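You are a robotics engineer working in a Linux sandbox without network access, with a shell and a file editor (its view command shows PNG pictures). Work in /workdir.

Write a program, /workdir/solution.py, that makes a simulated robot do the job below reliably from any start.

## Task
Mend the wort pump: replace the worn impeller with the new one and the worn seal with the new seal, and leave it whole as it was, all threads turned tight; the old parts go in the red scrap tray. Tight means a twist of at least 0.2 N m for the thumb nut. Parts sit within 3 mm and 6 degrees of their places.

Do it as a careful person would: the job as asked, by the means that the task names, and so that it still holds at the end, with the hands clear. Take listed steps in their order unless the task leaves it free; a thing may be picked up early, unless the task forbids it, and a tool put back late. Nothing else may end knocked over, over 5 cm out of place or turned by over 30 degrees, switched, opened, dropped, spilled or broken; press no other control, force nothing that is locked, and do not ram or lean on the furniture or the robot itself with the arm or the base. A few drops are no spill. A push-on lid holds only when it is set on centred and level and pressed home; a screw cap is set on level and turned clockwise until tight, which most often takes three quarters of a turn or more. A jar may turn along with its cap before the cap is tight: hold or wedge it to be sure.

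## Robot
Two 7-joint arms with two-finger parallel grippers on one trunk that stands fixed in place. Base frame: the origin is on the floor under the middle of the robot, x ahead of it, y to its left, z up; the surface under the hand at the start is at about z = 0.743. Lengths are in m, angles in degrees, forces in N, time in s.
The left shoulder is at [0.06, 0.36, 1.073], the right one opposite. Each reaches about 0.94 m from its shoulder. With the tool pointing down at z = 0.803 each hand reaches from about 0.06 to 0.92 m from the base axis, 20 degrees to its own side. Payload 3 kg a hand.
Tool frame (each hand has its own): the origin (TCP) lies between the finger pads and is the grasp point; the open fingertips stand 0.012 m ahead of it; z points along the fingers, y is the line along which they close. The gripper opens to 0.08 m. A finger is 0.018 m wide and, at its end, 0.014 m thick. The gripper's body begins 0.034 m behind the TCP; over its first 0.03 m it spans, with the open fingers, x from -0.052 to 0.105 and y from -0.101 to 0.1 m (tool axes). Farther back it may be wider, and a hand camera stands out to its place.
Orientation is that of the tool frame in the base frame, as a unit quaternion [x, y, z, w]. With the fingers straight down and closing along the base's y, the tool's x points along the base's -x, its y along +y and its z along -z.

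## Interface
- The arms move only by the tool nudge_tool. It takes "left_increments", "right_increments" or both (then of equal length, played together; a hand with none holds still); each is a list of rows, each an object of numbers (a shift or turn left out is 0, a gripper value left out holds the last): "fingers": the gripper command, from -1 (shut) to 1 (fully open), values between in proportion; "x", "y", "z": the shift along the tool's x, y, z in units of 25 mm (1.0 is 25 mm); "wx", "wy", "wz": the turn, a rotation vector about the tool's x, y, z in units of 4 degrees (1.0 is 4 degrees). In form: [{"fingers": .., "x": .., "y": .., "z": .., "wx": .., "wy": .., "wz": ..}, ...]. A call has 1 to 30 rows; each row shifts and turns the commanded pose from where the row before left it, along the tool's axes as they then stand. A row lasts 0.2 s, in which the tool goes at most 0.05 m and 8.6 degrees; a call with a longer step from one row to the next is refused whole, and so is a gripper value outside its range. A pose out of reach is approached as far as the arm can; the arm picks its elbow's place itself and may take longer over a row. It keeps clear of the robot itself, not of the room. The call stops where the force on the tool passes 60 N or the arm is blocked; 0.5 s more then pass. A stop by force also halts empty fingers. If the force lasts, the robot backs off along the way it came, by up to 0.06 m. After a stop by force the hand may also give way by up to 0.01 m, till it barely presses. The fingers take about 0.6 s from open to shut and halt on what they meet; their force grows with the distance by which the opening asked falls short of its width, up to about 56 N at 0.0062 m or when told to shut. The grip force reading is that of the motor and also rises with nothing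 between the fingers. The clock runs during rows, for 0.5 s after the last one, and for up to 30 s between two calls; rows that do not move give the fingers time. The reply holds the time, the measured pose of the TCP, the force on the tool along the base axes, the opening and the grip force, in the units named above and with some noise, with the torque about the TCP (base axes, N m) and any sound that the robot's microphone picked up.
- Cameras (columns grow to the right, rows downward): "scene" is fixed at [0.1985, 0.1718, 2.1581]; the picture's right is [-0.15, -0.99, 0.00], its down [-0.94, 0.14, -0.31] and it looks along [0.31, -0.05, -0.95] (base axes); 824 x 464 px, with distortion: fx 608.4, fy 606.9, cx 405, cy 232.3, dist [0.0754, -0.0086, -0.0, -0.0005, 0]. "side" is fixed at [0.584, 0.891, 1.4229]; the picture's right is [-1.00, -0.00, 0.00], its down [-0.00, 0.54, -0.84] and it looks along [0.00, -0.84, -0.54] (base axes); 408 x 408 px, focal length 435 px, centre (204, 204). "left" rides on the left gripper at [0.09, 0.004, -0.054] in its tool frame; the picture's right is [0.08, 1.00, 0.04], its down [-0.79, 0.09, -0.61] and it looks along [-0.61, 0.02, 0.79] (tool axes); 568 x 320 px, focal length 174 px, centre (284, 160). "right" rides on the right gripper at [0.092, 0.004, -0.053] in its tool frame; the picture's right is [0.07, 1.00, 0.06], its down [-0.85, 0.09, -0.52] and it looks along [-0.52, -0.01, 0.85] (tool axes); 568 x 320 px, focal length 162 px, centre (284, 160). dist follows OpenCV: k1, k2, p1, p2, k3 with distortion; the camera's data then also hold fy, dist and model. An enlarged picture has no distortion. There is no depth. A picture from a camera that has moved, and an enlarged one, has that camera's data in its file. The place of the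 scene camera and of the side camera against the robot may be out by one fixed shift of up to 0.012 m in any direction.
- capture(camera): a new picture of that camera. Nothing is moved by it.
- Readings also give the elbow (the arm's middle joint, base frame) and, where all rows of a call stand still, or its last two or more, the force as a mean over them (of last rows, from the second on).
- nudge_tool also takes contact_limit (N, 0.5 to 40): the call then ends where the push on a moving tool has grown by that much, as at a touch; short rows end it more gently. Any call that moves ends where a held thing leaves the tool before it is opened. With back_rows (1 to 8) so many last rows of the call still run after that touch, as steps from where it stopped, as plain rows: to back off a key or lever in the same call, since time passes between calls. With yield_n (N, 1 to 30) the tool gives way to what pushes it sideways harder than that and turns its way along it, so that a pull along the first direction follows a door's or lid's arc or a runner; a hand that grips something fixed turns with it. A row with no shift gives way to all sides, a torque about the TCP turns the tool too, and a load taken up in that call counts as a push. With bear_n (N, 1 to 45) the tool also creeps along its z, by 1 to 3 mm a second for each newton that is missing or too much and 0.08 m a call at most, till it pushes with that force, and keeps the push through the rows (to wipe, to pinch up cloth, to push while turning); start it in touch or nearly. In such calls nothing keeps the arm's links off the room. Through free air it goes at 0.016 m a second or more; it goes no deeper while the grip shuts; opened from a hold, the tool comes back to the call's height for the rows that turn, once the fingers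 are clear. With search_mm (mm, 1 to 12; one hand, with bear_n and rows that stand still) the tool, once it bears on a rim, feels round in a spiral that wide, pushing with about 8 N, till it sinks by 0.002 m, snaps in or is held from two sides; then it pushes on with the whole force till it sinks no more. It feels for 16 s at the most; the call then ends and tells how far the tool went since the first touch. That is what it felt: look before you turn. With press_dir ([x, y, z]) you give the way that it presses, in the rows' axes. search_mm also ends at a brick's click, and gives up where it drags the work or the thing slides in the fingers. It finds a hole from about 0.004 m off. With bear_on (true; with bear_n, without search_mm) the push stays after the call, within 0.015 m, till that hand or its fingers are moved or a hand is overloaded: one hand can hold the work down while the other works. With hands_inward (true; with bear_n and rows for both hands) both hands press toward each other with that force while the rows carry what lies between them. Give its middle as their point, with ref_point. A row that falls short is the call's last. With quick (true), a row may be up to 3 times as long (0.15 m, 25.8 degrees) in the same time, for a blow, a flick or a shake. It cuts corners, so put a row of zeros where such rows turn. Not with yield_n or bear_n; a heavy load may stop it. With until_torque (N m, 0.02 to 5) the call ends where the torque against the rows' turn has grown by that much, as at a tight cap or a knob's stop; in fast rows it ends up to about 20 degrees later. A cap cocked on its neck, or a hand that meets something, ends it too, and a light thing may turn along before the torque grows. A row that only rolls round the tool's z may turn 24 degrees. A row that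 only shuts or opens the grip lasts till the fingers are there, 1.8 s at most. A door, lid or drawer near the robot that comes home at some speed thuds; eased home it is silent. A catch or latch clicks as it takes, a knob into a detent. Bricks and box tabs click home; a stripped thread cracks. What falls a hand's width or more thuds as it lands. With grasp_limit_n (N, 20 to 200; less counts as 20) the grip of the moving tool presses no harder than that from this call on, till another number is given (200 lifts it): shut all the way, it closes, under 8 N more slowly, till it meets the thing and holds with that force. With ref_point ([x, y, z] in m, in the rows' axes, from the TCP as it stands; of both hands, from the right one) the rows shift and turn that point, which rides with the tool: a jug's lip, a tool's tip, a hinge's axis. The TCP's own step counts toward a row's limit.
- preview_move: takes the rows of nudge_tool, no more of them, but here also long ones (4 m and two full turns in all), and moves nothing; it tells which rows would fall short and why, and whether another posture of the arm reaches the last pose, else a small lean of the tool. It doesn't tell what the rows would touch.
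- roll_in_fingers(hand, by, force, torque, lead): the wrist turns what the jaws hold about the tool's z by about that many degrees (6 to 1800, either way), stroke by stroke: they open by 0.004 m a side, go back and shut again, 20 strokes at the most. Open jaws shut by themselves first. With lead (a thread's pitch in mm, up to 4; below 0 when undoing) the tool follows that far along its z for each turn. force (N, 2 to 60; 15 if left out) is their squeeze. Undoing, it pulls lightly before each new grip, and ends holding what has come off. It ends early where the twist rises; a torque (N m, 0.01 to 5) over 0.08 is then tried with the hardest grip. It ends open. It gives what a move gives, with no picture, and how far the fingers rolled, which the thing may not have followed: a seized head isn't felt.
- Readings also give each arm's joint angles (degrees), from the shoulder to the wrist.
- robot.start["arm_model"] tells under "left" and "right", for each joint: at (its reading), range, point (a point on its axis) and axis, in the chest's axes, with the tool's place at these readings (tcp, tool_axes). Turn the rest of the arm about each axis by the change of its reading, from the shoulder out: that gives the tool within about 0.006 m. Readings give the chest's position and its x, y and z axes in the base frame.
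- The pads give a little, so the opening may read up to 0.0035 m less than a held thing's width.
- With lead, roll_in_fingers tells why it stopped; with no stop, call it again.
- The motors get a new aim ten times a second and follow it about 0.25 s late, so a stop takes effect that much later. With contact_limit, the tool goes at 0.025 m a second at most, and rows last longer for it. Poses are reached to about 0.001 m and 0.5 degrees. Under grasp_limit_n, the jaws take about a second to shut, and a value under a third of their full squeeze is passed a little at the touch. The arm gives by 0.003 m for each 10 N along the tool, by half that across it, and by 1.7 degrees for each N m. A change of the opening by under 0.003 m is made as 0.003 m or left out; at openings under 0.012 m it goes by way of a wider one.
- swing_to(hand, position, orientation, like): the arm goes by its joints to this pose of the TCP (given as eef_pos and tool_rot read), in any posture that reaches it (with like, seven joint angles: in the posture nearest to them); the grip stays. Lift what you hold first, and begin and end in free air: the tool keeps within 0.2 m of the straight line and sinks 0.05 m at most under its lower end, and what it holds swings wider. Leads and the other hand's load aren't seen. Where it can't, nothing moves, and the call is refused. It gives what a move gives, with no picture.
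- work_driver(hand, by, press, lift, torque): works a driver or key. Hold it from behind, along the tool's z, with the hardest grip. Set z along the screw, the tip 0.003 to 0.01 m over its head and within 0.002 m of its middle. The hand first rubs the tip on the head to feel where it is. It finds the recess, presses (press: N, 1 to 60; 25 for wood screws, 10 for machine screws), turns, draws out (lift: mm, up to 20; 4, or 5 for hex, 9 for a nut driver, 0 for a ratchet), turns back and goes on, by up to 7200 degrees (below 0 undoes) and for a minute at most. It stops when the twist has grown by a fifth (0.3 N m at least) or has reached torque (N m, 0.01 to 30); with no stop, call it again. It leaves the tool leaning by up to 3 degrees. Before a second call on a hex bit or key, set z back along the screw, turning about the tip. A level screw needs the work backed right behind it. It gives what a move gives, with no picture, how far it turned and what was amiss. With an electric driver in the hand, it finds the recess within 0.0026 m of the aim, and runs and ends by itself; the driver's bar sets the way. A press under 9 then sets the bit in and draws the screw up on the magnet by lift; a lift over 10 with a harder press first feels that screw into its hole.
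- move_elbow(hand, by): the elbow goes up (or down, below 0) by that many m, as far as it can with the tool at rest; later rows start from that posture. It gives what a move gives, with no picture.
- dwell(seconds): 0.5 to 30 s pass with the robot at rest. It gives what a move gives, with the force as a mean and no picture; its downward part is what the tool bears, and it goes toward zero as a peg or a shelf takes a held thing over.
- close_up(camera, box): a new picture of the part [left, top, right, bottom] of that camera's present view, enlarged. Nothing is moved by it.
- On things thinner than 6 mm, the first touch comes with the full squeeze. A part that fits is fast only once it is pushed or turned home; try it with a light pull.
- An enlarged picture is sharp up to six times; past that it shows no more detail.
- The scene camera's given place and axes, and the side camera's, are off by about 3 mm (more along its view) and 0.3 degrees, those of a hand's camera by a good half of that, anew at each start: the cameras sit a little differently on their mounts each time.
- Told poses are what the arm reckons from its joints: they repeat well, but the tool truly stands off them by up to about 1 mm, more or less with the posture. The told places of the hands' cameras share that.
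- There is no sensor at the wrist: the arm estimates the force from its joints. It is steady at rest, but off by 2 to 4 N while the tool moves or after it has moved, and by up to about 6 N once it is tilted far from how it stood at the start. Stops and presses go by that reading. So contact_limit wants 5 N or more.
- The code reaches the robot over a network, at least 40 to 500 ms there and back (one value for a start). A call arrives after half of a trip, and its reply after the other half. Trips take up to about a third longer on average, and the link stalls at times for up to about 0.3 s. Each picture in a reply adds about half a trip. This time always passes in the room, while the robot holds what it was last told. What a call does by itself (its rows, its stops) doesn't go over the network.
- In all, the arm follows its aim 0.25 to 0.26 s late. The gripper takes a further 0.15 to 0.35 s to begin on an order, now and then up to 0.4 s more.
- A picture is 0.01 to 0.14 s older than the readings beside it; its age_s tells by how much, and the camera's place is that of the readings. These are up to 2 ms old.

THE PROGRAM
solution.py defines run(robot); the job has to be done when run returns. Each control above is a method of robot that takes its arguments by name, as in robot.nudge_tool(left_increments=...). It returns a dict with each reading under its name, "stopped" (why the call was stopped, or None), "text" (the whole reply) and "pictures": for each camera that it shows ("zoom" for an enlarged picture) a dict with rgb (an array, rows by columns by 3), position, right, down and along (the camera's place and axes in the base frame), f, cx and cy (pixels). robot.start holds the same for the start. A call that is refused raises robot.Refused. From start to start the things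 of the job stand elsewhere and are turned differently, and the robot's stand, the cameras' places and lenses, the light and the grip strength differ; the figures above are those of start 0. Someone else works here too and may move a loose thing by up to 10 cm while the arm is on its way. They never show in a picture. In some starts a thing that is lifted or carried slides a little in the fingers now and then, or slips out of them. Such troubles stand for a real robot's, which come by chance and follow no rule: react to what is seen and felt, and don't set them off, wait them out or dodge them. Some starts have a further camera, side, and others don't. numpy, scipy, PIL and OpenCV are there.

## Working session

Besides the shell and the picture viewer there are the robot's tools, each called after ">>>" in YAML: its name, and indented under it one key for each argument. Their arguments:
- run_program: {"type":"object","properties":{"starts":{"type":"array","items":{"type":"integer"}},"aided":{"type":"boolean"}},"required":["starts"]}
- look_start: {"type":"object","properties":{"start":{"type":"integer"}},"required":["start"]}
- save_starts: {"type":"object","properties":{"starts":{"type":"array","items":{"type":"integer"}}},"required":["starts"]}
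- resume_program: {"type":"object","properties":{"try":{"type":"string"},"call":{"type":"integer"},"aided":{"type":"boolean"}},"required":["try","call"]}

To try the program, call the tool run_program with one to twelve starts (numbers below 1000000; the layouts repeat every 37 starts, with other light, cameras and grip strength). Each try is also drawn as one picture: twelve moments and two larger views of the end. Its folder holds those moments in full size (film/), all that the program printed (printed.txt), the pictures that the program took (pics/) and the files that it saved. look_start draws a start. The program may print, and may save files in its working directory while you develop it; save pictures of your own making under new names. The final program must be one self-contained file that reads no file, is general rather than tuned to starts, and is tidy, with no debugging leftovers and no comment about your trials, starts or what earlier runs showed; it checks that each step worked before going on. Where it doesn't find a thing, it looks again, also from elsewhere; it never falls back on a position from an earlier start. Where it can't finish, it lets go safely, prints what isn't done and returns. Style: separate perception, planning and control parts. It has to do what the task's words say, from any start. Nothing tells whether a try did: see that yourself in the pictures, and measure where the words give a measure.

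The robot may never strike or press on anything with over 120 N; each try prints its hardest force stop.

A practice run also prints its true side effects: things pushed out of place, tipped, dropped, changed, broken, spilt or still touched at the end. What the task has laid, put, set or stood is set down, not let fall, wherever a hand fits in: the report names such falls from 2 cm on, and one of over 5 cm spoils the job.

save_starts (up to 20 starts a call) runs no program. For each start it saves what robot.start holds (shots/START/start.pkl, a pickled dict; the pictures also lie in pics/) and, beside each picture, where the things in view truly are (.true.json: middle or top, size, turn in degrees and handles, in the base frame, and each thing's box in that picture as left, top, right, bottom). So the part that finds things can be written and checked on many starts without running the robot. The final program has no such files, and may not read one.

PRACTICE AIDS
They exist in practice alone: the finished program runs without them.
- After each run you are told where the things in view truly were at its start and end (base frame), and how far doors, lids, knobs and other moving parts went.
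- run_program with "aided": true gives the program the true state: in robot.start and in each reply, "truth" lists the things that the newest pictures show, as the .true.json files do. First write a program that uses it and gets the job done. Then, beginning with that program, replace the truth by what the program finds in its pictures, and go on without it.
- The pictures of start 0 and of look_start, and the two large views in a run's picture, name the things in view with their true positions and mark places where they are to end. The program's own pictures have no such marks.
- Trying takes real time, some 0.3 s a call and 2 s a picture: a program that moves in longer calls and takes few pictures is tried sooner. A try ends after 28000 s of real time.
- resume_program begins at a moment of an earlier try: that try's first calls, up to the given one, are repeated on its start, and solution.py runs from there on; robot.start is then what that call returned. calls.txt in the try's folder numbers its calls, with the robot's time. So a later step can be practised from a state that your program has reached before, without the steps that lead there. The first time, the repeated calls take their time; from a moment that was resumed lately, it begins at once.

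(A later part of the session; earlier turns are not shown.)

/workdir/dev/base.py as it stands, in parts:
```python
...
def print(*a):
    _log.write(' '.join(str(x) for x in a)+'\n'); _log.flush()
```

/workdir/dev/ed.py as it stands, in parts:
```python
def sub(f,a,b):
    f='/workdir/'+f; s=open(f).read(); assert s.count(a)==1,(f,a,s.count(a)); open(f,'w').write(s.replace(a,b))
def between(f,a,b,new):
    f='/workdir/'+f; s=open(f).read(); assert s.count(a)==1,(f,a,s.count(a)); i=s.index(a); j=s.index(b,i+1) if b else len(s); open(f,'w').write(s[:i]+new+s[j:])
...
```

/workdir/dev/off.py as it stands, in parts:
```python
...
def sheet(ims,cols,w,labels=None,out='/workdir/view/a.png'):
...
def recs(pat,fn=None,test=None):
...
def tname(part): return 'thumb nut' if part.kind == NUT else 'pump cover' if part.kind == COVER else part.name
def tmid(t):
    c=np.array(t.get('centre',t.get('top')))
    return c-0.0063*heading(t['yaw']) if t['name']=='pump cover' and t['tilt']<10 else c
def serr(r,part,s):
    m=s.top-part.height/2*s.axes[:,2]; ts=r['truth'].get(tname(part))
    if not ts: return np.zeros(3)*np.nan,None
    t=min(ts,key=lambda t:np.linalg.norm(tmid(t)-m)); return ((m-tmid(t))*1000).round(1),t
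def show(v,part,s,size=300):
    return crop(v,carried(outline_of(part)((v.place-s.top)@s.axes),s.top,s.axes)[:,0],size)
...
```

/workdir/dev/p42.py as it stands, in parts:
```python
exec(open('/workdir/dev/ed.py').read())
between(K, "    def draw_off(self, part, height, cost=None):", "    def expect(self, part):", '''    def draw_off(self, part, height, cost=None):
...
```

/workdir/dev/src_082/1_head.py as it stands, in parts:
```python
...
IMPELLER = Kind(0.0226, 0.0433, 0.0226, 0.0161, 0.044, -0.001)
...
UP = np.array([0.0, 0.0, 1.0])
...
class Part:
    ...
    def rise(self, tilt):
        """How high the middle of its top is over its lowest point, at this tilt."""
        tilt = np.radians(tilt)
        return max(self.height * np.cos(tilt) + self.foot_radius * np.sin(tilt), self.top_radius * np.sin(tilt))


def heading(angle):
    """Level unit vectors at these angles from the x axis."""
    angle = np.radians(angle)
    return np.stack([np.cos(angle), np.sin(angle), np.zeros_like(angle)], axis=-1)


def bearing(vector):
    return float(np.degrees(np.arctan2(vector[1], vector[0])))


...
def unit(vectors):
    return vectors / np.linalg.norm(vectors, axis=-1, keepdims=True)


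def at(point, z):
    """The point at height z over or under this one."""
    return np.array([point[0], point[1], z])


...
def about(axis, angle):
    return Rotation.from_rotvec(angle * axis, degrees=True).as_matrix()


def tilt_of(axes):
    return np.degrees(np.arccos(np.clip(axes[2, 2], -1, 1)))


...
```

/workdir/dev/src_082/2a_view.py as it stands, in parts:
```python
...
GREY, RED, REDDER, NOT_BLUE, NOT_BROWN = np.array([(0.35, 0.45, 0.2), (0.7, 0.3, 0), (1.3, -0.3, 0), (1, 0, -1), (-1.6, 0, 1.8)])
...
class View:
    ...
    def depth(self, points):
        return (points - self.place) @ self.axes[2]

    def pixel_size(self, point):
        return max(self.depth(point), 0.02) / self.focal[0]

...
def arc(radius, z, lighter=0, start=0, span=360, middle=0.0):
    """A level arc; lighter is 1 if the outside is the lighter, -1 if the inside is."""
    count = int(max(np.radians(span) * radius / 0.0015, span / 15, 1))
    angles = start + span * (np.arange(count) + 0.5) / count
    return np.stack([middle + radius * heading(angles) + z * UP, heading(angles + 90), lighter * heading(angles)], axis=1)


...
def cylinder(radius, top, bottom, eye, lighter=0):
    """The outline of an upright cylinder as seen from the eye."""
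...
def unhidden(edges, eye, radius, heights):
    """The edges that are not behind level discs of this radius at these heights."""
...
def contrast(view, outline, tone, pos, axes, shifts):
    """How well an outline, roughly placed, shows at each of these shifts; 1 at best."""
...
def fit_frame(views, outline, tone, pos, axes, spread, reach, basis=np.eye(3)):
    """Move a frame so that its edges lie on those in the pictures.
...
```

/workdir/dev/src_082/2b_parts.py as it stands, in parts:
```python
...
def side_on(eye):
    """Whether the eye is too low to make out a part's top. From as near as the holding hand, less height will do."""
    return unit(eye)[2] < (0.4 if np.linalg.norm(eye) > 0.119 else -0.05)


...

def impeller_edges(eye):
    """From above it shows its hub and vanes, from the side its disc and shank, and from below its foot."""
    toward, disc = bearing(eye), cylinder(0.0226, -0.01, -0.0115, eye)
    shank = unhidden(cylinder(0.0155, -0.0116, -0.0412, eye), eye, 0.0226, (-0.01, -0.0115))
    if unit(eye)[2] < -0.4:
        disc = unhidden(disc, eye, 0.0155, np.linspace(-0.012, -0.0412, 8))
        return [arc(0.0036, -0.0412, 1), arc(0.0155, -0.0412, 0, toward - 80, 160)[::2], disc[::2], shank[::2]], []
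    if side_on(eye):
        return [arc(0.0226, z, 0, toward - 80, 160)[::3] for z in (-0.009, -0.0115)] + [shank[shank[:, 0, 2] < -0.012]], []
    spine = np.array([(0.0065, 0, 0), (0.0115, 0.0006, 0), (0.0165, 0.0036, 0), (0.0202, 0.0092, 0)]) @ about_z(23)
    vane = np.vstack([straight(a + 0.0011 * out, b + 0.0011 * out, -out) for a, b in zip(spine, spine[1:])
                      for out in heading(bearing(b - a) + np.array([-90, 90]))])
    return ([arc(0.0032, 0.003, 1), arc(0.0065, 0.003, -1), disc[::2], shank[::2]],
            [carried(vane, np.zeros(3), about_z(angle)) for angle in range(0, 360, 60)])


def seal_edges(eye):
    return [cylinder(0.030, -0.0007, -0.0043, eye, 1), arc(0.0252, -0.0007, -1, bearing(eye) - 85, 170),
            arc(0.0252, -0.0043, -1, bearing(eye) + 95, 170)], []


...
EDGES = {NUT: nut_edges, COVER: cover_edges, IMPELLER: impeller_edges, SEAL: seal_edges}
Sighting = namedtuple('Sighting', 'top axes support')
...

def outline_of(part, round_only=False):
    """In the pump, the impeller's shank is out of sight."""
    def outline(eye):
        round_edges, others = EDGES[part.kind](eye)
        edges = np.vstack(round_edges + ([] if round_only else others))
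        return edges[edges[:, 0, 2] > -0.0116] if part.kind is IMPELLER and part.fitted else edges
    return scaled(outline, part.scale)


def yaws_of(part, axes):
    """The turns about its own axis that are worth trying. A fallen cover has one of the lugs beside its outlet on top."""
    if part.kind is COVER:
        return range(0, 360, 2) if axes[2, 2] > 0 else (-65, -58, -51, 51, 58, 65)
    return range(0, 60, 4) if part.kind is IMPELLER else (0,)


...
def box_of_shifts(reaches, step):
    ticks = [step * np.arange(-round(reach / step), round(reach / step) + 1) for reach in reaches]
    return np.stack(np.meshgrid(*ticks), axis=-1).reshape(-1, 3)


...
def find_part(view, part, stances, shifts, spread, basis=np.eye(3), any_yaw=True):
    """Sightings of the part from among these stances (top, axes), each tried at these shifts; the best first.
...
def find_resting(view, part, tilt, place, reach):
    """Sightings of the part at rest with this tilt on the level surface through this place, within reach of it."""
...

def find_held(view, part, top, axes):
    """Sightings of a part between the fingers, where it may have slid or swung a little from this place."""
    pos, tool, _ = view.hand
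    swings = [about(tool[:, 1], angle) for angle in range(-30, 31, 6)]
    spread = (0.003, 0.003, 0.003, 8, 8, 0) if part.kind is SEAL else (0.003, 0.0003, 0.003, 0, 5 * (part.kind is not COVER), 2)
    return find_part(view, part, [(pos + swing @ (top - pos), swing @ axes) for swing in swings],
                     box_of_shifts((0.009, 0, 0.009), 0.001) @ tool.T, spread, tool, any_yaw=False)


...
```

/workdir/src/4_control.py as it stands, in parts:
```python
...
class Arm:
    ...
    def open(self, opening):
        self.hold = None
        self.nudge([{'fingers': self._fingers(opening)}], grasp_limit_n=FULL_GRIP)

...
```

View /workdir/view/a.png

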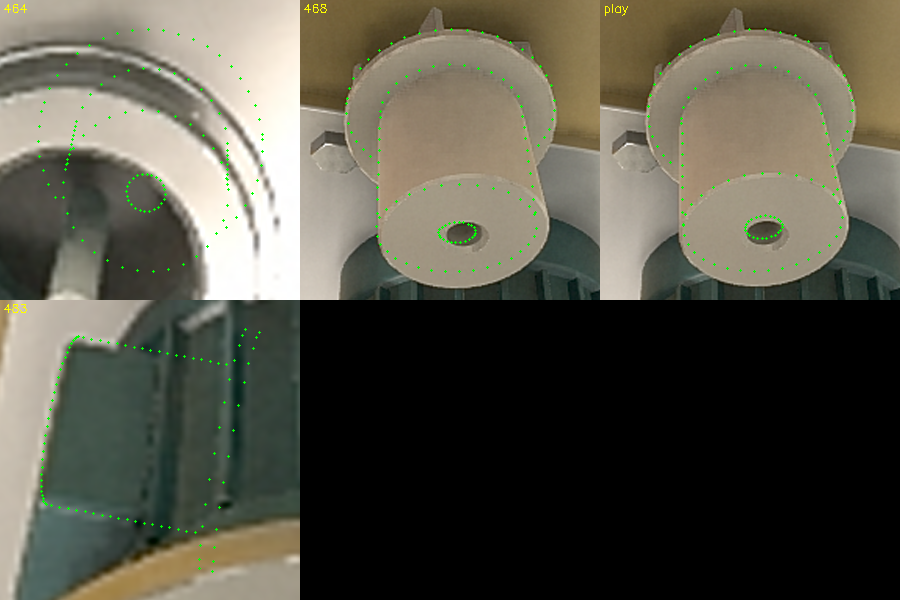

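```bash
cd /workdir && cat > dev/t1.py <<'E'
exec(open('/workdir/dev/off.py').read())
for r in recs('0[678]*',['find_resting'],lambda r:r['args'][2]==180 and r['args'][4]==0.025):
    v,part,tilt,place,reach=r['args']
    s=r['out'][0]; e,t=serr(r,part,s)
    if t is None or t['tilt']<160 or np.linalg.norm(e)>20: continue
    o=[]
    for play,z in ((0,0),(3,0.002),(5,0.003)):
        tile=0.025
        out=find_part(v,part,[(place+part.rise(180)*UP,about(heading(90.),-180))],box_of_shifts((tile,tile,0),0.0015),(0.003,0.003,z,play,play,3))
        o.append('%.2f %s %.0f'%(out[0].support,serr(r,part,out[0])[0],tilt_of(out[0].axes)))
    print(r['id'],part.name,t['tilt'],' | '.join(o))
E
time python3 dev/t1.py
```

```text
Traceback (most recent call last):
  File "/workdir/dev/t1.py", line 2, in <module>
    for r in recs('0[678]*',['find_resting'],lambda r:r['args'][2]==180 and r['args'][4]==0.025):
             ~~~~^^^^^^^^^^^^^^^^^^^^^^^^^^^^^^^^^^^^^^^^^^^^^^^^^^^^^^^^^^^^^^^^^^^^^^^^^^^^^^^
  File "<string>", line 72, in recs
  File "/workdir/dev/t1.py", line 2, in <lambda>
    for r in recs('0[678]*',['find_resting'],lambda r:r['args'][2]==180 and r['args'][4]==0.025):
                                                      ~~~~~~~~~^^^
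IndexError: tuple index out of range

real	0m0.930s
user	0m0.800s
sys	0m0.087s
```

```bash
cd /workdir && sed -i "s/lambda r:r\['args'\]\[2\]==180/lambda r:len(r['args'])==5 and np.ndim(r['args'][2])==0 and r['args'][2]==180/" dev/t1.py && time python3 dev/t1.py
```

```text
073s31/351 new impeller 180 0.56 [ 1.6 -1.7 -0.1] 180 | 0.29 [-2.9  3.1  4.4] 180 | 0.30 [-2.9  3.1  4.4] 180
073s35/689 nut 2 180 0.90 [-0.3 -2.6  0.1] 180 | 0.90 [-0.3 -2.6 -0.1] 179 | 0.89 [-0.3 -2.6 -0.1] 179
073s35/691 nut 2 180 0.82 [ 0.1 -3.3  0.1] 180 | 0.86 [-0.2 -2.5  0.9] 180 | 0.86 [-0.2 -2.5  0.9] 180
074s41/601 nut 2 180 0.87 [-0.3  0.9  0.8] 180 | 0.86 [-0.3  1.2  0.6] 180 | 0.86 [-0.3  1.2  0.6] 180
074s41/603 nut 2 180 0.83 [-0.2  1.1  0.8] 180 | 0.84 [-0.3  1.1  0.9] 179 | 0.84 [-0.3  1.1  0.8] 179
074s43/407 new impeller 180 0.56 [ 0.9 -1.9  0.3] 180 | 0.61 [-2.3  1.9  4. ] 180 | 0.61 [-2.3  1.9  4. ] 180
074s50/447 new impeller 180 0.48 [ 0.2 -2.1  0.2] 180 | 0.46 [-0.8  3.5  4.1] 179 | 0.45 [-0.9  3.5  4.1] 179
074s50/455 new impeller 180 0.50 [-1.  -1.6  0.2] 180 | 0.41 [0.6 3.7 4.1] 179 | 0.46 [0.6 3.7 4. ] 179
074s50/630 nut 1 180 0.86 [-0.2 -0.1  0.1] 180 | 0.86 [-0.1 -0.2 -0.2] 180 | 0.86 [-0.1 -0.3 -0.2] 180
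074s50/632 nut 1 180 0.82 [ 0.1 -0.2  0.1] 180 | 0.83 [ 0.1 -0.2 -0.1] 179 | 0.83 [ 0.2 -0.3 -0.1] 179
075s67/471 nut 1 180 0.90 [-0.6 -0.6  0. ] 180 | 0.88 [-0.4 -1.1 -0.7] 180 | 0.86 [-0.4 -1.1 -0.8] 180
075s67/473 nut 1 180 0.87 [-0.6 -0.3  0. ] 180 | 0.85 [-0.6 -0.5 -0.2] 180 | 0.85 [-0.5 -0.5 -0.2] 180
079s74/462 new impeller 178 0.53 [-3.9 -0.7 -2. ] 180 | 0.46 [-2.1  5.4  2.3] 180 | 0.45 [-2.1  5.3  2.2] 180
082s70/666 nut 2 180 0.87 [-0.6 -0.3  0.7] 180 | 0.84 [-0.4 -0.6  0.3] 180 | 0.84 [-0.4 -0.6  0.3] 180
082s70/669 nut 2 180 0.90 [-0.4 -0.7  0.7] 180 | 0.88 [-0.4 -0.6  0.7] 179 | 0.88 [-0.4 -0.6  0.7] 179
082s77/502 nut 2 180 0.89 [ 0.3 -0.5  0.1] 180 | 0.88 [ 0.4 -1.1 -1. ] 180 | 0.89 [ 0.4 -1.1 -0.9] 180
082s77/504 nut 2 180 0.88 [ 0.1 -0.2  0.1] 180 | 0.85 [-0.1 -1.  -0.6] 180 | 0.85 [-0.1 -1.  -0.6] 180
082s82/563 nut 2 180 0.90 [ 0.6 -0.6  0.8] 180 | 0.90 [ 0.9 -0.8  0.2] 179 | 0.90 [ 0.9 -0.8  0.2] 179
082s82/566 nut 2 180 0.80 [ 0.8 -1.1  0.8] 180 | 0.79 [ 0.2 -0.5  1.3] 178 | 0.78 [ 0.1 -0.5  1.4] 178
083s70/468 new impeller 171 0.38 [-0.5 -1.6 -3.4] 180 | 0.52 [-2.7  3.4  3.3] 170 | 0.54 [-2.6  3.2  3.2] 170
real	0m8.697s
user	0m7.485s
sys	0m0.228s
```

```bash
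cd /workdir && cat > dev/t1.py <<'E'
exec(open('/workdir/dev/off.py').read())
ims=[];labs=[];D=[]
for r in recs('0[678]*',['find_resting'],lambda r:len(r['args'])==5 and np.ndim(r['args'][2])==0 and r['args'][2]==180 and r['args'][4]==0.025 and 'imp' in r['name']):
    v,part,tilt,place,reach=r['args']
    s=r['out'][0]; e,t=serr(r,part,s)
    if t is None or t['tilt']<160 or np.linalg.norm(e)>20: continue
    ims.append(show(v,part,s,400)); labs.append(r['id']); print(r['id'],t['size'] if 'size' in t else t,part.scale,(v.place-s.top)@s.axes)
sheet(ims,3,400,labs)
E
time python3 dev/t1.py
```

```text
073s31/351 [0.045, 0.045, 0.043] 0.9961127308066087 [ 0.0944  0.0502 -0.1056]
074s43/407 [0.045, 0.045, 0.043] 0.9956268221574353 [ 0.0702  0.0765 -0.1102]
074s50/447 [0.047, 0.047, 0.045] 1.0427599611273082 [ 0.1019  0.036  -0.1085]
074s50/455 [0.047, 0.047, 0.045] 1.0427599611273082 [-0.0281  0.105  -0.1079]
079s74/462 [0.048, 0.048, 0.045] 1.0466472303207004 [ 0.0666  0.0907 -0.1079]
083s70/468 [0.046, 0.046, 0.044] 1.020408163265306 [ 0.0704  0.0728 -0.1068]
real	0m1.459s
user	0m1.568s
sys	0m0.100s
```

View /workdir/view/a.png

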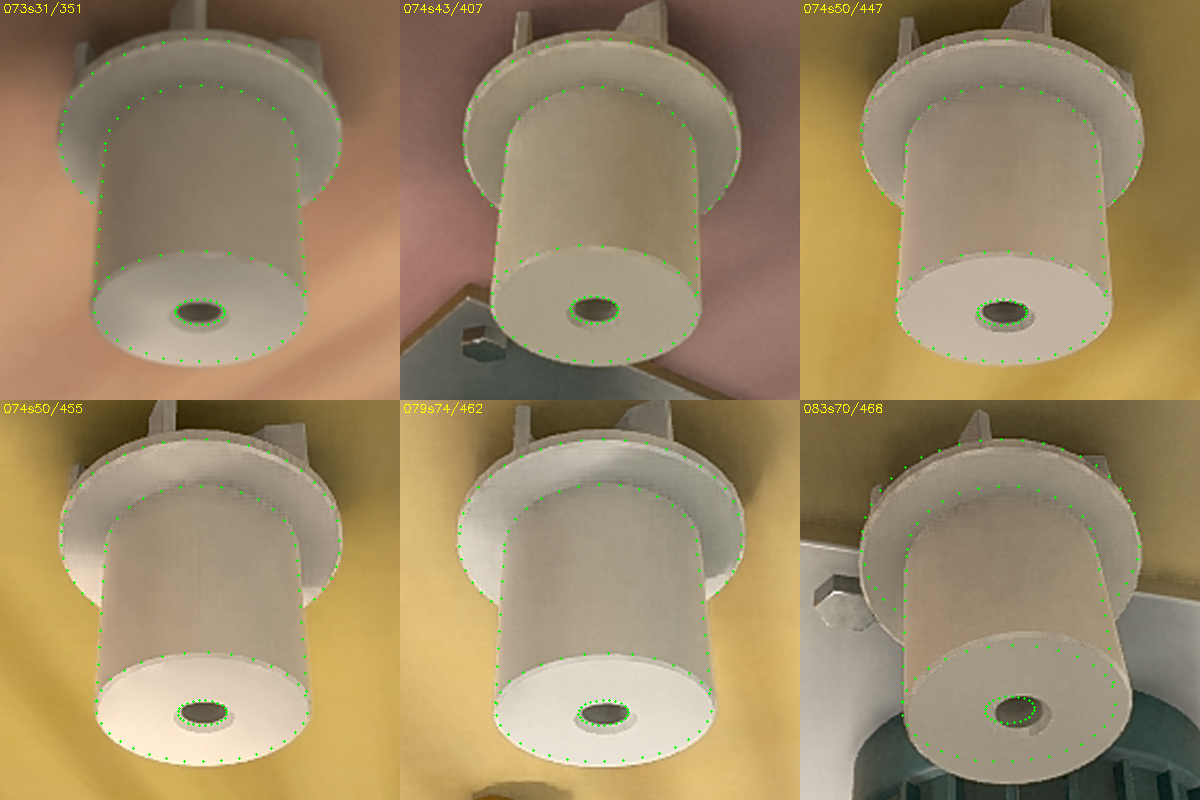

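```bash
cd /workdir && cat > dev/t2.py <<'E'
exec(open('/workdir/dev/off.py').read())
D=[]
for r in recs('0[5678]*',['find_resting'],lambda r:len(r['args'])==5 and np.ndim(r['args'][2])==0 and r['args'][2]==180 and r['args'][4]==0.025 and 'imp' in r['name']):
    v,part,tilt,place,reach=r['args']
    s=r['out'][0]; e,t=serr(r,part,s)
    if t is None or t['tilt']<160 or np.linalg.norm(e)>20: continue
    D.append(r)
def model(p):
    rs,zf,d0,d1,rb,zb,rd,root=p
    def f(eye):
        toward, disc = bearing(eye), cylinder(rd, d0, d1, eye)
        shank = cylinder(rs, d1-1e-4, zf, eye)
        if not root: shank=shank[shank[:,0,2]<d1-5e-4]
        disc = unhidden(disc, eye, rs, np.linspace(d1-5e-4, zf, 8))
        return [arc(rb, zb, 1), arc(rs, zf, 0, toward - 80, 160)[::2], disc[::2], shank[::2]], []
    return f
def ev(p,play=0,z=0,pr=False):
    EDGES[IMPELLER]=model(p); S=[]
    for r in D:
        v,part,tilt,place,reach=r['args']; e,t=serr(r,part,r['out'][0])
        if not pr and t['tilt']<179: continue
        tile=0.025 if pr else 0.004
        out=find_part(v,part,[(at(place if pr else tmid(t),place[2]),about(heading(90.),-180))],box_of_shifts((tile,tile,0),0.0015),(0.003,0.003,z,play,play,3))
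        S.append(out[0].support)
        if pr: print(r['id'],'%.2f'%S[-1],serr(r,part,out[0])[0],'%.0f'%tilt_of(out[0].axes))
    return np.mean(S)
p=[0.016,-0.0433,-0.01,-0.012,0.0036,-0.0425,0.0226,1]; best=ev(p); print(best)
for it in range(3):
    for i,st in enumerate([0.0002,0.0005,0.0005,0.0005,0.0003,0.0005,0.0002]):
        for sg in (1,-1):
            q=list(p); q[i]+=sg*st; s=ev(q)
            if s>best+0.002: p,best=q,s
    print(np.round(p,4),best)
print(ev(p[:-1]+[0]))
ev(p,pr=True); ev(p,3,0.002,True)
E
time python3 dev/t2.py
```

```text
0.47475927005181534
[ 0.0158 -0.0428 -0.0105 -0.0125  0.0033 -0.0425  0.0226  1.    ] 0.8089508186592272
[ 0.0158 -0.0428 -0.0105 -0.0125  0.0033 -0.0425  0.0226  1.    ] 0.8089508186592272
[ 0.0158 -0.0428 -0.0105 -0.0125  0.0033 -0.0425  0.0226  1.    ] 0.8089508186592272
0.8766243082926198
057s25/448 0.71 [-0.6 -0.7 -0.4] 180
059s25/299 0.72 [-0.6 -0.7 -0.4] 180
073s31/351 0.84 [ 0.1 -0.3 -0.1] 180
074s43/407 0.88 [-0.2 -0.4  0.3] 180
074s50/447 0.81 [-0.   0.2  0.2] 180
074s50/455 0.87 [-0.2  0.4  0.2] 180
079s74/462 0.85 [-3.2  1.2 -2. ] 180
083s70/468 0.36 [-0.2 -1.  -3.4] 180
057s25/448 0.60 [-0.6  0.7  0.6] 179
059s25/299 0.82 [-0.6 -2.6 -1.5] 179
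073s31/351 0.57 [-1.1  0.9  1. ] 180
074s43/407 0.88 [-0.4 -0.2  0.4] 180
074s50/447 0.81 [-0.1  0.6  0.4] 180
074s50/455 0.87 [-0.2  0.5  0.2] 180
079s74/462 0.79 [-2.9  2.4 -1.3] 180
083s70/468 0.86 [-1.2  0.4 -0.5] 171
real	0m32.377s
user	0m31.601s
sys	0m0.203s
```

```bash
cd /workdir && cat > dev/t3.py <<'E'
exec(open('/workdir/dev/off.py').read())
old=EDGES[IMPELLER]
def new(eye, side=(-0.0105,-0.0125)):
    toward, disc = bearing(eye), cylinder(0.0226, -0.0105, -0.0125, eye)
    shank = unhidden(cylinder(0.0158, -0.0126, -0.0428, eye), eye, 0.0226, (-0.0105, -0.0125))
    shank = shank[shank[:, 0, 2] < -0.013]
    if unit(eye)[2] < -0.4:
        disc = unhidden(disc, eye, 0.0158, np.linspace(-0.013, -0.0428, 8))
        return [arc(0.0033, -0.0425, 1), arc(0.0158, -0.0428, 0, toward - 80, 160)[::2], disc[::2], shank[::2]], []
    if side_on(eye):
        return [arc(0.0226, z, 0, toward - 80, 160)[::3] for z in side] + [shank], []
    a,b=old(eye)
    return a[:2]+[disc[::2],shank[::2]],b
G={}
for r in recs('0[78]*',['find_resting'],lambda r:len(r['args'])==5 and np.ndim(r['args'][2])==0 and 'imp' in r['name']):
    v,part,tilt,place,reach=r['args']
    if not r['out']: continue
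    s=r['out'][0]; e,t=serr(r,part,s)
    if t is None or abs(t['tilt']-tilt)>15 or np.linalg.norm(e)>12 or tname(part) not in r['fresh']: continue
    g=G.setdefault((tilt,'hover' if reach==0.025 else v.cam=='scene',part.fitted),[])
    if len(g)<14: g.append(r)
for k,rs in sorted(G.items(),key=str):
    o=[]
    for m in (old,new,partial(new,side=(-0.0095,-0.0125)))[:3 if k[0]==77.5 else 2]:
        EDGES[IMPELLER]=m; S=[];E=[]
        for r in rs:
            v,part,tilt,place,reach=r['args']
            if reach>0.04: place,reach=at(tmid(serr(r,part,r['out'][0])[1]),place[2]),0.03
            s=find_resting(v,part,tilt,place,reach)[0]; S.append(s.support); E.append(np.linalg.norm(serr(r,part,s)[0][:2]))
        o.append('sup %.2f min %.2f err %.2f max %.1f'%(np.mean(S),min(S),np.mean(E),max(E)))
    print(k,len(rs),' | '.join(o))
E
time python3 dev/t3.py
```

```text
(0, 'hover', False) 14 sup 0.81 min 0.63 err 1.18 max 3.1 | sup 0.84 min 0.70 err 1.06 max 2.9
(0, 'hover', True) 14 sup 0.80 min 0.77 err 0.94 max 2.8 | sup 0.77 min 0.74 err 0.89 max 2.9
(0, True, False) 14 sup 0.94 min 0.78 err 1.29 max 2.2 | sup 0.94 min 0.78 err 1.28 max 2.2
(180, 'hover', False) 6 sup 0.51 min 0.38 err 2.34 max 4.0 | sup 0.84 min 0.38 err 1.01 max 3.5
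(180, False, False) 8 sup 0.69 min 0.54 err 1.93 max 3.4 | sup 0.67 min 0.50 err 1.99 max 3.7
(180, True, False) 14 sup 0.94 min 0.91 err 2.26 max 2.9 | sup 0.92 min 0.31 err 2.98 max 3.9
(77.5, 'hover', False) 14 sup 0.81 min 0.57 err 1.49 max 3.0 | sup 0.83 min 0.69 err 1.58 max 2.7 | sup 0.87 min 0.69 err 1.56 max 2.7
(77.5, True, False) 11 sup 0.96 min 0.91 err 1.99 max 4.5 | sup 0.92 min 0.83 err 1.05 max 2.9 | sup 0.95 min 0.83 err 1.03 max 2.7
real	1m36.129s
user	1m29.934s
sys	0m3.635s
```

```bash
cd /workdir && cat > dev/p43.py <<'E'
exec(open('/workdir/dev/ed.py').read())
between(P,"    toward, disc = bearing(eye), cylinder(0.0226, -0.01, -0.0115, eye)","    spine =",'''    toward, disc = bearing(eye), cylinder(0.0226, -0.0105, -0.0125, eye)
    shank = unhidden(cylinder(0.0158, -0.0126, -0.0428, eye), eye, 0.0226, (-0.0105, -0.0125))
    shank = shank[shank[:, 0, 2] < -0.013]
    if unit(eye)[2] < -0.4:
        disc = unhidden(disc, eye, 0.0158, np.linspace(-0.013, -0.0428, 8))
        return [arc(0.0033, -0.0425, 1), arc(0.0158, -0.0428, 0, toward - 80, 160)[::2], disc[::2], shank[::2]], []
    if side_on(eye):
        return [arc(0.0226, z, 0, toward - 80, 160)[::3] for z in (-0.0095, -0.0125)] + [shank], []
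''')
sub(P,"edges[edges[:, 0, 2] > -0.0116]","edges[edges[:, 0, 2] > -0.013]")
E
cp -r src dev/src_083; python3 dev/p43.py; cat > dev/t3.py <<'E'
exec(open('/workdir/dev/off.py').read())
new=(EDGES[IMPELLER],outline_of)
s=open('dev/src_083/2b_parts.py').read()
exec(s[s.index('def impeller_edges'):s.index('def seal_edges')]); exec(s[s.index('def outline_of'):s.index('def yaws_of')])
old=(impeller_edges,outline_of)
G={}
for r in recs('0[78]*',['find_resting','find_held'],lambda r:'imp' in r['name']):
    if not r['out']: continue
    v,part=r['args'][:2]
    s=r['out'][0]; e,t=serr(r,part,s)
    if t is None or np.linalg.norm(e)>12 or tname(part) not in r['fresh']: continue
    if r['fn']=='find_held': k=('held',part.worn,t['tilt']>45)
    else:
        v,part,tilt,place,reach=r['args']
        if abs(t['tilt']-tilt)>15 or not (tilt==180 or reach==0.025 and tilt==0): continue
        k=(tilt,'hover' if reach==0.025 else v.cam=='scene',part.fitted,part.worn)
    g=G.setdefault(k,[])
    if len(g)<20 and sum(q['run']==r['run'] for q in g)<2: g.append(r)
for k,rs in sorted(G.items(),key=str):
    o=[]
    for m in (old,new):
        EDGES[IMPELLER],outline_of=m; S=[];E=[]
        for r in rs:
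            part=r['args'][1]
            if r['fn']=='find_held': s=find_held(*r['args'])[0]
            else:
                v,part,tilt,place,reach=r['args']
                if reach>0.04: place,reach=at(tmid(serr(r,part,r['out'][0])[1]),place[2]),0.03
                s=find_resting(v,part,tilt,place,reach)[0]
            S.append(s.support); E.append(np.linalg.norm(serr(r,part,s)[0][:2]))
        o.append('sup %.2f min %.2f (%s) err %.2f max %.1f'%(np.mean(S),min(S),rs[np.argmin(S)]['id'],np.mean(E),max(E)))
    print(k,len(rs),' | '.join(o))
E
time python3 dev/t3.py
```

```text
('held', False, False) 20 sup 0.71 min 0.43 (073s33/356) err 1.73 max 8.7 | sup 0.71 min 0.57 (073s61/436) err 1.15 max 3.8
('held', False, True) 19 sup 0.72 min 0.34 (078s58/376) err 1.78 max 5.9 | sup 0.76 min 0.39 (074s48/349) err 1.00 max 4.3
('held', True, False) 20 sup 0.53 min 0.38 (073s35/288) err 3.74 max 10.8 | sup 0.57 min 0.39 (074s42/254) err 3.63 max 13.0
('held', True, True) 4 sup 0.65 min 0.61 (079s71/284) err 4.62 max 11.1 | sup 0.82 min 0.59 (079s71/284) err 2.94 max 8.2
(0, 'hover', False, False) 20 sup 0.82 min 0.63 (073s31/332) err 0.87 max 2.2 | sup 0.84 min 0.70 (073s31/332) err 0.84 max 2.2
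(0, 'hover', False, True) 20 sup 0.86 min 0.80 (073s61/328) err 1.11 max 3.1 | sup 0.88 min 0.81 (074s42/271) err 0.97 max 2.9
(0, 'hover', True, False) 6 sup 0.87 min 0.83 (083s74/386) err 0.79 max 1.1 | sup 0.87 min 0.83 (083s70/409) err 0.79 max 1.1
(0, 'hover', True, True) 20 sup 0.80 min 0.77 (074s45/244) err 0.86 max 2.8 | sup 0.79 min 0.73 (074s42/250) err 0.78 max 2.9
(180, 'hover', False, False) 6 sup 0.51 min 0.38 (083s70/468) err 2.34 max 4.0 | sup 0.84 min 0.38 (083s70/468) err 1.01 max 3.5
(180, False, False, False) 3 sup 0.71 min 0.69 (083s70/460) err 2.19 max 3.4 | sup 0.69 min 0.65 (082s62/349) err 2.37 max 3.7
(180, True, False, False) 9 sup 0.87 min 0.58 (083s70/445) err 2.49 max 4.6 | sup 0.83 min 0.31 (074s43/404) err 2.93 max 4.3
real	1m18.914s
user	1m15.333s
sys	0m2.217s
```

```bash
cd /workdir && cat > dev/t1.py <<'E'
exec(open('/workdir/dev/off.py').read())
ims=[];labs=[]
for r in recs('0[78]*',['find_resting'],lambda r:len(r['args'])==5 and r['args'][2]==180 and 'imp' in r['name']):
    v,part,tilt,place,reach=r['args']
    if not r['out']: continue
    s=r['out'][0]; e,t=serr(r,part,s)
    if t is None or t['tilt']<160 or np.linalg.norm(e)>12: continue
    o=[]
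    for play,z in ((0,0),(3,0.002),(2,0.001)):
        tile = min(reach, max(0.03, view_d:=v.depth(place) / 20))
        pl=place if reach<=0.04 else at(tmid(t),place[2]); tile=min(reach,0.04)
        q=find_part(v,part,[(pl,about(heading(90.),-180))],box_of_shifts((tile,tile,0),0.0015),(0.003,0.003,z,play,play,3))[0]
        o.append('%.2f %s %.0f'%(q.support,serr(r,part,q)[0],tilt_of(q.axes)))
        if play==0 and reach!=0.025: ims.append(show(v,part,q,200)); labs.append(r['id'])
    print(r['id'],v.cam,reach,t['tilt'],'%.2f'%s.support,' | '.join(o))
sheet(ims[:18],6,200,labs)
E
time python3 dev/t1.py
```

```text
073s31/348 scene 0.04 180 0.98 0.96 [ 0.3 -1.8 -0.1] 180 | 0.97 [ 0.1 -0.7 -2.5] 180 | 0.97 [ 0.4 -1.8 -0.2] 180
073s31/351 left 0.025 180 0.56 0.92 [ 0.2 -0.3 -0.1] 180 | 0.79 [-0.8  0.7  0.8] 180 | 0.80 [-0.7  0.7  0.7] 180
074s43/404 scene 0.04 180 0.93 0.31 [-3.9 -0.6  0.3] 180 | 0.44 [-4.3  3.4  6.7] 173 | 0.35 [-3.6  4.1  2. ] 174
074s43/407 left 0.025 180 0.56 0.94 [-0.2 -0.4  0.3] 180 | 0.93 [-0.1 -0.5  0.1] 180 | 0.93 [-0.1 -0.5  0.1] 180
074s50/444 scene 0.04 180 0.93 0.98 [0.7 1.1 0.2] 180 | 0.99 [ 0.9  1.2 -1.5] 180 | 1.00 [ 0.8  1.1 -0.2] 180
074s50/447 left 0.025 180 0.48 0.89 [-0.   0.1  0.2] 180 | 0.89 [-0.1  0.3  0.3] 180 | 0.89 [-0.1  0.3  0.3] 180
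074s50/452 scene 0.04 180 0.93 1.00 [0.7 1.1 0.2] 180 | 1.00 [ 0.9  1.2 -1.5] 180 | 1.00 [ 0.7  1.2 -0.3] 180
074s50/455 left 0.025 180 0.52 0.94 [-0.2  0.4  0.2] 180 | 0.95 [-0.3  0.2 -0. ] 180 | 0.95 [-0.3  0.2 -0. ] 180
079s74/459 scene 0.08 178 0.96 0.97 [-1.3  2.3 -2. ] 180 | 0.97 [-1.2  2.6 -3.3] 180 | 0.97 [-1.3  2.4 -2.5] 180
079s74/462 left 0.025 178 0.53 0.96 [-3.2  1.3 -2. ] 180 | 0.94 [-3.   2.1 -1.5] 180 | 0.94 [-3.   2.1 -1.5] 180
082s62/313 scene 0.08 180 0.93 0.97 [-3.1 -1.6  0. ] 180 | 0.97 [-2.  -0.6 -2.3] 180 | 0.97 [-2.7 -1.3 -0.6] 180
082s62/315 scene 0.08 180 0.96 0.97 [-2.9 -1.5  0. ] 180 | 0.97 [-1.9 -0.5 -2.4] 180 | 0.97 [-2.6 -1.2 -0.7] 180
082s62/317 scene 0.08 180 0.95 0.97 [-3.  -1.6  0. ] 180 | 0.97 [-1.8 -0.5 -2.6] 180 | 0.97 [-2.6 -1.2 -0.7] 180
082s62/319 scene 0.08 180 0.95 0.97 [-2.9 -1.6  0. ] 180 | 0.97 [-1.9 -0.6 -2.3] 180 | 0.97 [-2.6 -1.2 -0.6] 180
082s62/320 scene 0.04 180 0.91 0.96 [-3.  -1.7  0. ] 180 | 0.96 [-2.1 -0.9 -2. ] 180 | 0.96 [-2.8 -1.5 -0.5] 180
082s62/332 scene 0.08 180 0.96 0.97 [-3.  -1.6  0. ] 180 | 0.97 [-1.8 -0.5 -2.6] 180 | 0.97 [-2.5 -1.2 -0.7] 180
082s62/333 scene 0.04 180 0.91 0.96 [-3.  -1.7  0. ] 180 | 0.96 [-2.2 -0.9 -1.8] 180 | 0.96 [-2.8 -1.5 -0.5] 180
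082s62/347 left 0.08 180 0.73 0.71 [-1.6  0.2  0. ] 180 | 0.72 [-2.2  0.3  2.6] 179 | 0.73 [-2.   0.1  1.3] 179
082s62/349 left 0.04 180 0.69 0.65 [-1.8  0.3  0. ] 180 | 0.65 [-2.5  0.8  4.4] 179 | 0.65 [-2.2  0.5  2.1] 179
082s62/358 scene 0.04 180 0.91 0.96 [-3.  -1.7  0. ] 180 | 0.96 [-2.2 -0.9 -1.9] 180 | 0.96 [-2.8 -1.5 -0.5] 180
082s62/359 scene 0.08 180 0.92 0.95 [-3.1 -1.7  0. ] 180 | 0.95 [-1.9 -0.5 -2.9] 180 | 0.95 [-2.7 -1.3 -0.8] 180
082s62/372 left 0.04 180 0.54 0.50 [-1.6 -0.1  0. ] 180 | 0.53 [-2.3  0.3  5. ] 179 | 0.55 [-2.   0.   2.1] 179
082s62/374 left 0.08 180 0.82 0.82 [-1.6 -0.1  0. ] 180 | 0.80 [-2.2  0.5  2.9] 179 | 0.80 [-2.1  0.3  1.9] 179
082s62/383 scene 0.04 180 0.92 0.96 [-3.  -1.7  0. ] 180 | 0.96 [-2.1 -0.8 -2. ] 180 | 0.96 [-2.7 -1.5 -0.6] 180
082s62/384 scene 0.08 180 0.95 0.96 [-3.  -1.6  0. ] 180 | 0.97 [-2.  -0.7 -2.1] 180 | 0.96 [-2.5 -1.2 -0.9] 180
082s62/395 left 0.04 180 0.65 0.59 [-1.5  0.4  0. ] 180 | 0.56 [-2.4  1.   6.2] 178 | 0.55 [-2.   0.6  2.6] 178
082s62/397 left 0.08 180 0.84 0.84 [-2.1 -0.3  0. ] 180 | 0.83 [-2.3 -0.1  0.7] 179 | 0.85 [-2.2 -0.2  0.2] 179
082s62/405 scene 0.14 180 0.95 0.97 [-3.  -1.6  0. ] 180 | 0.97 [-1.7 -0.4 -2.8] 180 | 0.97 [-2.5 -1.1 -0.8] 180
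082s62/406 scene 0.14 180 0.92 0.98 [-3.  -1.6  0. ] 180 | 0.98 [-1.7 -0.3 -3. ] 180 | 0.98 [-2.8 -1.4 -0.5] 180
082s62/427 scene 0.04 180 0.93 0.96 [-3.  -1.7  0. ] 180 | 0.96 [-2.1 -0.8 -2.1] 180 | 0.96 [-2.8 -1.5 -0.5] 180
082s62/444 left 0.04 180 0.58 0.54 [-1.9 -0.2  0. ] 180 | 0.55 [-2.7  0.5  6.4] 179 | 0.55 [-2.3 -0.   2. ] 179
082s62/453 scene 0.14 180 0.92 0.98 [-3.1 -1.6  0. ] 180 | 0.98 [-2.2 -0.9 -1.9] 180 | 0.98 [-2.7 -1.4 -0.7] 180
082s62/454 scene 0.14 180 0.92 0.96 [-3.  -1.6  0. ] 180 | 0.97 [-2.2 -0.9 -1.9] 180 | 0.97 [-2.7 -1.4 -0.7] 180
082s62/463 scene 0.04 180 0.92 0.96 [-3.  -1.7  0. ] 180 | 0.96 [-2.2 -0.9 -1.9] 180 | 0.96 [-2.8 -1.5 -0.5] 180
082s62/477 scene 0.04 180 0.91 0.96 [-3.  -1.7  0. ] 180 | 0.96 [-2.1 -0.8 -2. ] 180 | 0.96 [-2.8 -1.5 -0.5] 180
082s62/498 scene 0.14 180 0.94 0.96 [-3.  -1.6  0. ] 180 | 0.97 [-1.5 -0.1 -3.6] 180 | 0.96 [-2.7 -1.3 -0.7] 180
082s62/518 scene 0.04 180 0.92 0.96 [-3.  -1.7  0. ] 180 | 0.96 [-2.2 -0.9 -1.8] 180 | 0.96 [-2.8 -1.5 -0.5] 180
082s62/542 scene 0.14 180 0.94 0.98 [-3.  -1.7  0. ] 180 | 0.98 [-1.5 -0.2 -3.5] 180 | 0.98 [-2.7 -1.4 -0.6] 180
082s62/665 scene 0.04 180 0.91 0.96 [-3.  -1.7  0. ] 180 | 0.96 [-2.1 -0.8 -2.1] 180 | 0.96 [-2.7 -1.5 -0.5] 180
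082s62/683 scene 0.14 180 0.93 0.97 [-3.  -1.6  0. ] 180 | 0.97 [-1.7 -0.4 -2.9] 180 | 0.97 [-2.6 -1.2 -0.9] 180
082s62/684 scene 0.14 180 0.94 0.96 [-3.1 -1.6  0. ] 180 | 0.97 [-1.9 -0.4 -2.7] 180 | 0.97 [-2.7 -1.3 -0.7] 180
082s62/832 scene 0.04 180 0.93 0.96 [-3.  -1.7  0. ] 180 | 0.96 [-2.1 -0.9 -2. ] 180 | 0.96 [-2.7 -1.5 -0.5] 180
082s62/987 scene 0.04 180 0.93 0.96 [-3.  -1.7  0. ] 180 | 0.96 [-2.1 -0.8 -2.1] 180 | 0.96 [-2.7 -1.5 -0.6] 180
082s62/1156 scene 0.04 180 0.93 0.96 [-3.  -1.7  0. ] 180 | 0.96 [-2.2 -0.9 -1.9] 180 | 0.96 [-2.8 -1.5 -0.5] 180
082s62/1176 scene 0.14 180 0.92 0.97 [-3.  -1.7  0. ] 180 | 0.97 [-1.8 -0.5 -2.8] 180 | 0.97 [-2.7 -1.4 -0.6] 180
082s62/1178 scene 0.14 180 0.92 0.98 [-3.  -1.6  0. ] 180 | 0.98 [-1.9 -0.5 -2.5] 180 | 0.98 [-2.7 -1.3 -0.5] 180
083s70/445 scene 0.08 171 0.57 0.64 [-0.6  4.2 -3.4] 180 | 0.71 [-0.9  5.4 -4. ] 176 | 0.69 [-1.1  5.4 -3.6] 176
083s70/447 scene 0.04 171 0.60 0.64 [-0.6  4.3 -3.4] 180 | 0.66 [-0.2  5.8 -3.8] 176 | 0.66 [-0.4  5.7 -3.6] 176
083s70/460 left 0.04 171 0.69 0.72 [-1.6  3.3 -3.4] 180 | 0.97 [-1.1  0.3 -2.1] 171 | 0.97 [-0.9  0.  -3.2] 171
083s70/468 left 0.025 171 0.38 0.38 [-0.4 -1.2 -3.4] 180 | 0.95 [-1.2  0.4 -0.5] 171 | 0.95 [-1.2  0.4 -0.5] 171
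083s70/473 scene 0.08 171 0.55 0.62 [-0.5  4.3 -3.4] 180 | 0.65 [-1.3  5.4 -4. ] 176 | 0.61 [-0.7  4.7 -3.7] 179
083s70/474 scene 0.04 171 0.61 0.66 [-0.6  4.3 -3.4] 180 | 0.67 [-0.3  5.8 -3.9] 176 | 0.64 [-0.5  5.7 -3.6] 176
083s70/550 scene 0.04 171 0.59 0.66 [-0.6  4.3 -3.4] 180 | 0.66 [-0.2  5.8 -3.7] 176 | 0.66 [-0.3  5.7 -3.6] 176
083s70/600 scene 0.04 171 0.58 0.64 [-0.5  4.3 -3.4] 180 | 0.68 [-0.1  5.8 -4.1] 176 | 0.66 [-0.3  5.7 -3.6] 176
083s70/621 scene 0.14 171 0.62 0.65 [-0.5  4.3 -3.4] 180 | 0.69 [-1.6  5.3 -4.2] 175 | 0.71 [-1.3  5.3 -3.6] 176
083s70/626 scene 0.14 171 0.62 0.66 [-0.6  4.3 -3.4] 180 | 0.73 [-1.4  5.4 -3.9] 176 | 0.73 [-1.4  5.4 -3.6] 176
083s70/635 scene 0.04 171 0.57 0.62 [-0.6  4.3 -3.4] 180 | 0.68 [-0.3  5.7 -4.1] 176 | 0.68 [-0.4  5.7 -3.6] 176
083s70/645 scene 0.04 171 0.58 0.64 [-0.5  4.3 -3.4] 180 | 0.66 [-0.4  5.7 -3.9] 176 | 0.65 [-0.5  5.7 -3.6] 176
083s70/654 scene 0.04 171 0.58 0.63 [-0.6  4.4 -3.4] 180 | 0.67 [-0.3  5.7 -3.9] 176 | 0.67 [-0.3  5.7 -3.6] 176
083s70/680 scene 0.04 171 0.58 0.63 [-0.6  4.3 -3.4] 180 | 0.67 [-0.3  5.7 -3.9] 176 | 0.65 [-0.6  5.6 -3.6] 176
083s70/697 scene 0.14 171 0.60 0.66 [-0.6  4.2 -3.4] 180 | 0.62 [-0.5  3.6 -4.5] 178 | 0.63 [-0.4  3.5 -3.7] 178
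083s70/721 scene 0.04 171 0.60 0.65 [-0.5  4.3 -3.4] 180 | 0.65 [-0.7  5.7 -3.6] 176 | 0.65 [-0.7  5.6 -3.5] 177
083s70/860 scene 0.04 171 0.59 0.67 [-0.5  4.3 -3.4] 180 | 0.63 [-0.6  5.7 -3.7] 176 | 0.65 [-0.7  5.6 -3.6] 176
083s70/903 scene 0.04 171 0.59 0.66 [-0.6  4.3 -3.4] 180 | 0.64 [-0.9  5.6 -3.8] 176 | 0.64 [-0.9  5.7 -3.5] 176
083s70/913 scene 0.04 171 0.59 0.66 [-0.6  4.3 -3.4] 180 | 0.66 [-0.6  5.6 -3.7] 177 | 0.67 [-0.3  5.7 -3.5] 176
083s70/930 scene 0.14 171 0.56 0.64 [-0.6  4.4 -3.4] 180 | 0.66 [-0.9  5.6 -3.9] 177 | 0.65 [-1.   5.6 -3.6] 176
real	0m33.678s
user	0m32.878s
sys	0m1.125s
```

View /workdir/view/a.png

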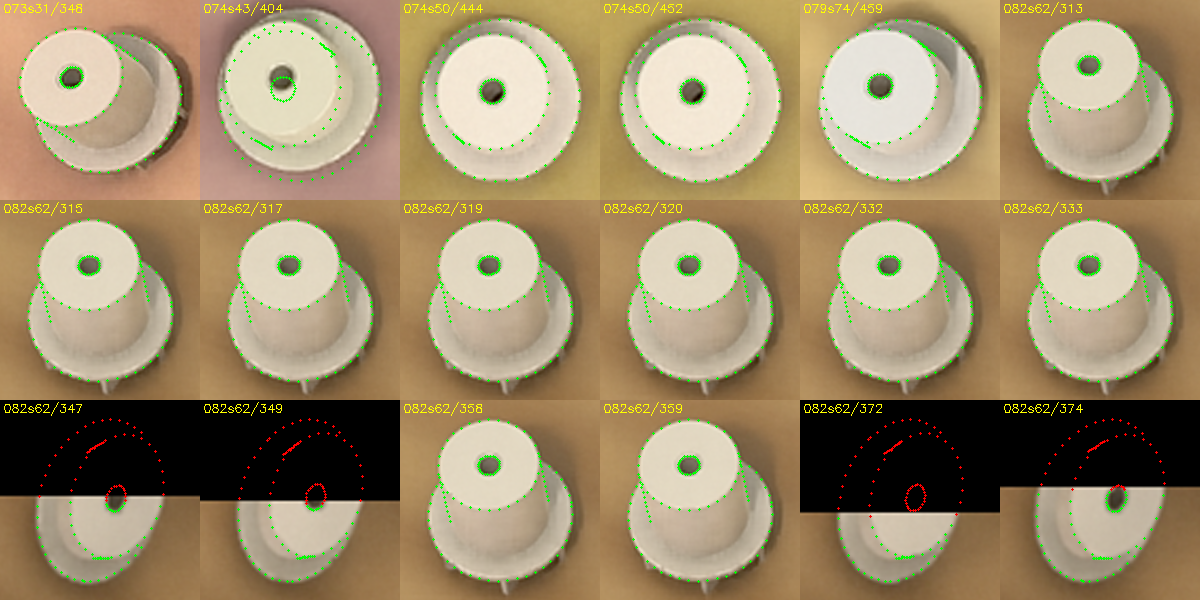

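```bash
cd /workdir && cat > dev/t1.py <<'E'
exec(open('/workdir/dev/off.py').read())
for r in recs('074_start43',['find_resting'],lambda r:r['call']==404 and r['args'][2]==180):
    v,part,tilt,place,reach=r['args']
    ax=about(heading(90.),-180); sh=box_of_shifts((.04,.04,0),0.0015)
    sc=contrast(v,outline_of(part,True),RED,place,ax,sh)
    for i in np.argsort(sc)[::-1][:5]:
        print(sc[i].round(2),serr(r,part,Sighting(place+sh[i],ax,0))[0],[round(fit_frame([v],outline_of(part),RED,place+sh[i],ax,(.003,.003,0,0,0,3),rr)[2],2) for rr in (.002,.003,.004)])
    print(len(outline_of(part,True)((v.place-place)@ax)), v.pixel_size(place))
E
time python3 dev/t1.py
```

```text
0.15 [-4.5 -1.5  0.3] [np.float64(0.32), np.float64(0.96), np.float64(0.95)]
0.09 [-4.5  0.   0.3] [np.float64(0.96), np.float64(0.96), np.float64(0.95)]
0.05 [-4.5  1.5  0.3] [np.float64(0.29), np.float64(0.31), np.float64(0.96)]
0.01 [-4.5  6.   0.3] [np.float64(0.29), np.float64(0.28), np.float64(0.28)]
0.0 [-9.   1.5  0.3] [np.float64(0.26), np.float64(0.27), np.float64(0.27)]
118 0.0007038161734564378
real	0m1.036s
user	0m1.177s
sys	0m0.060s
```

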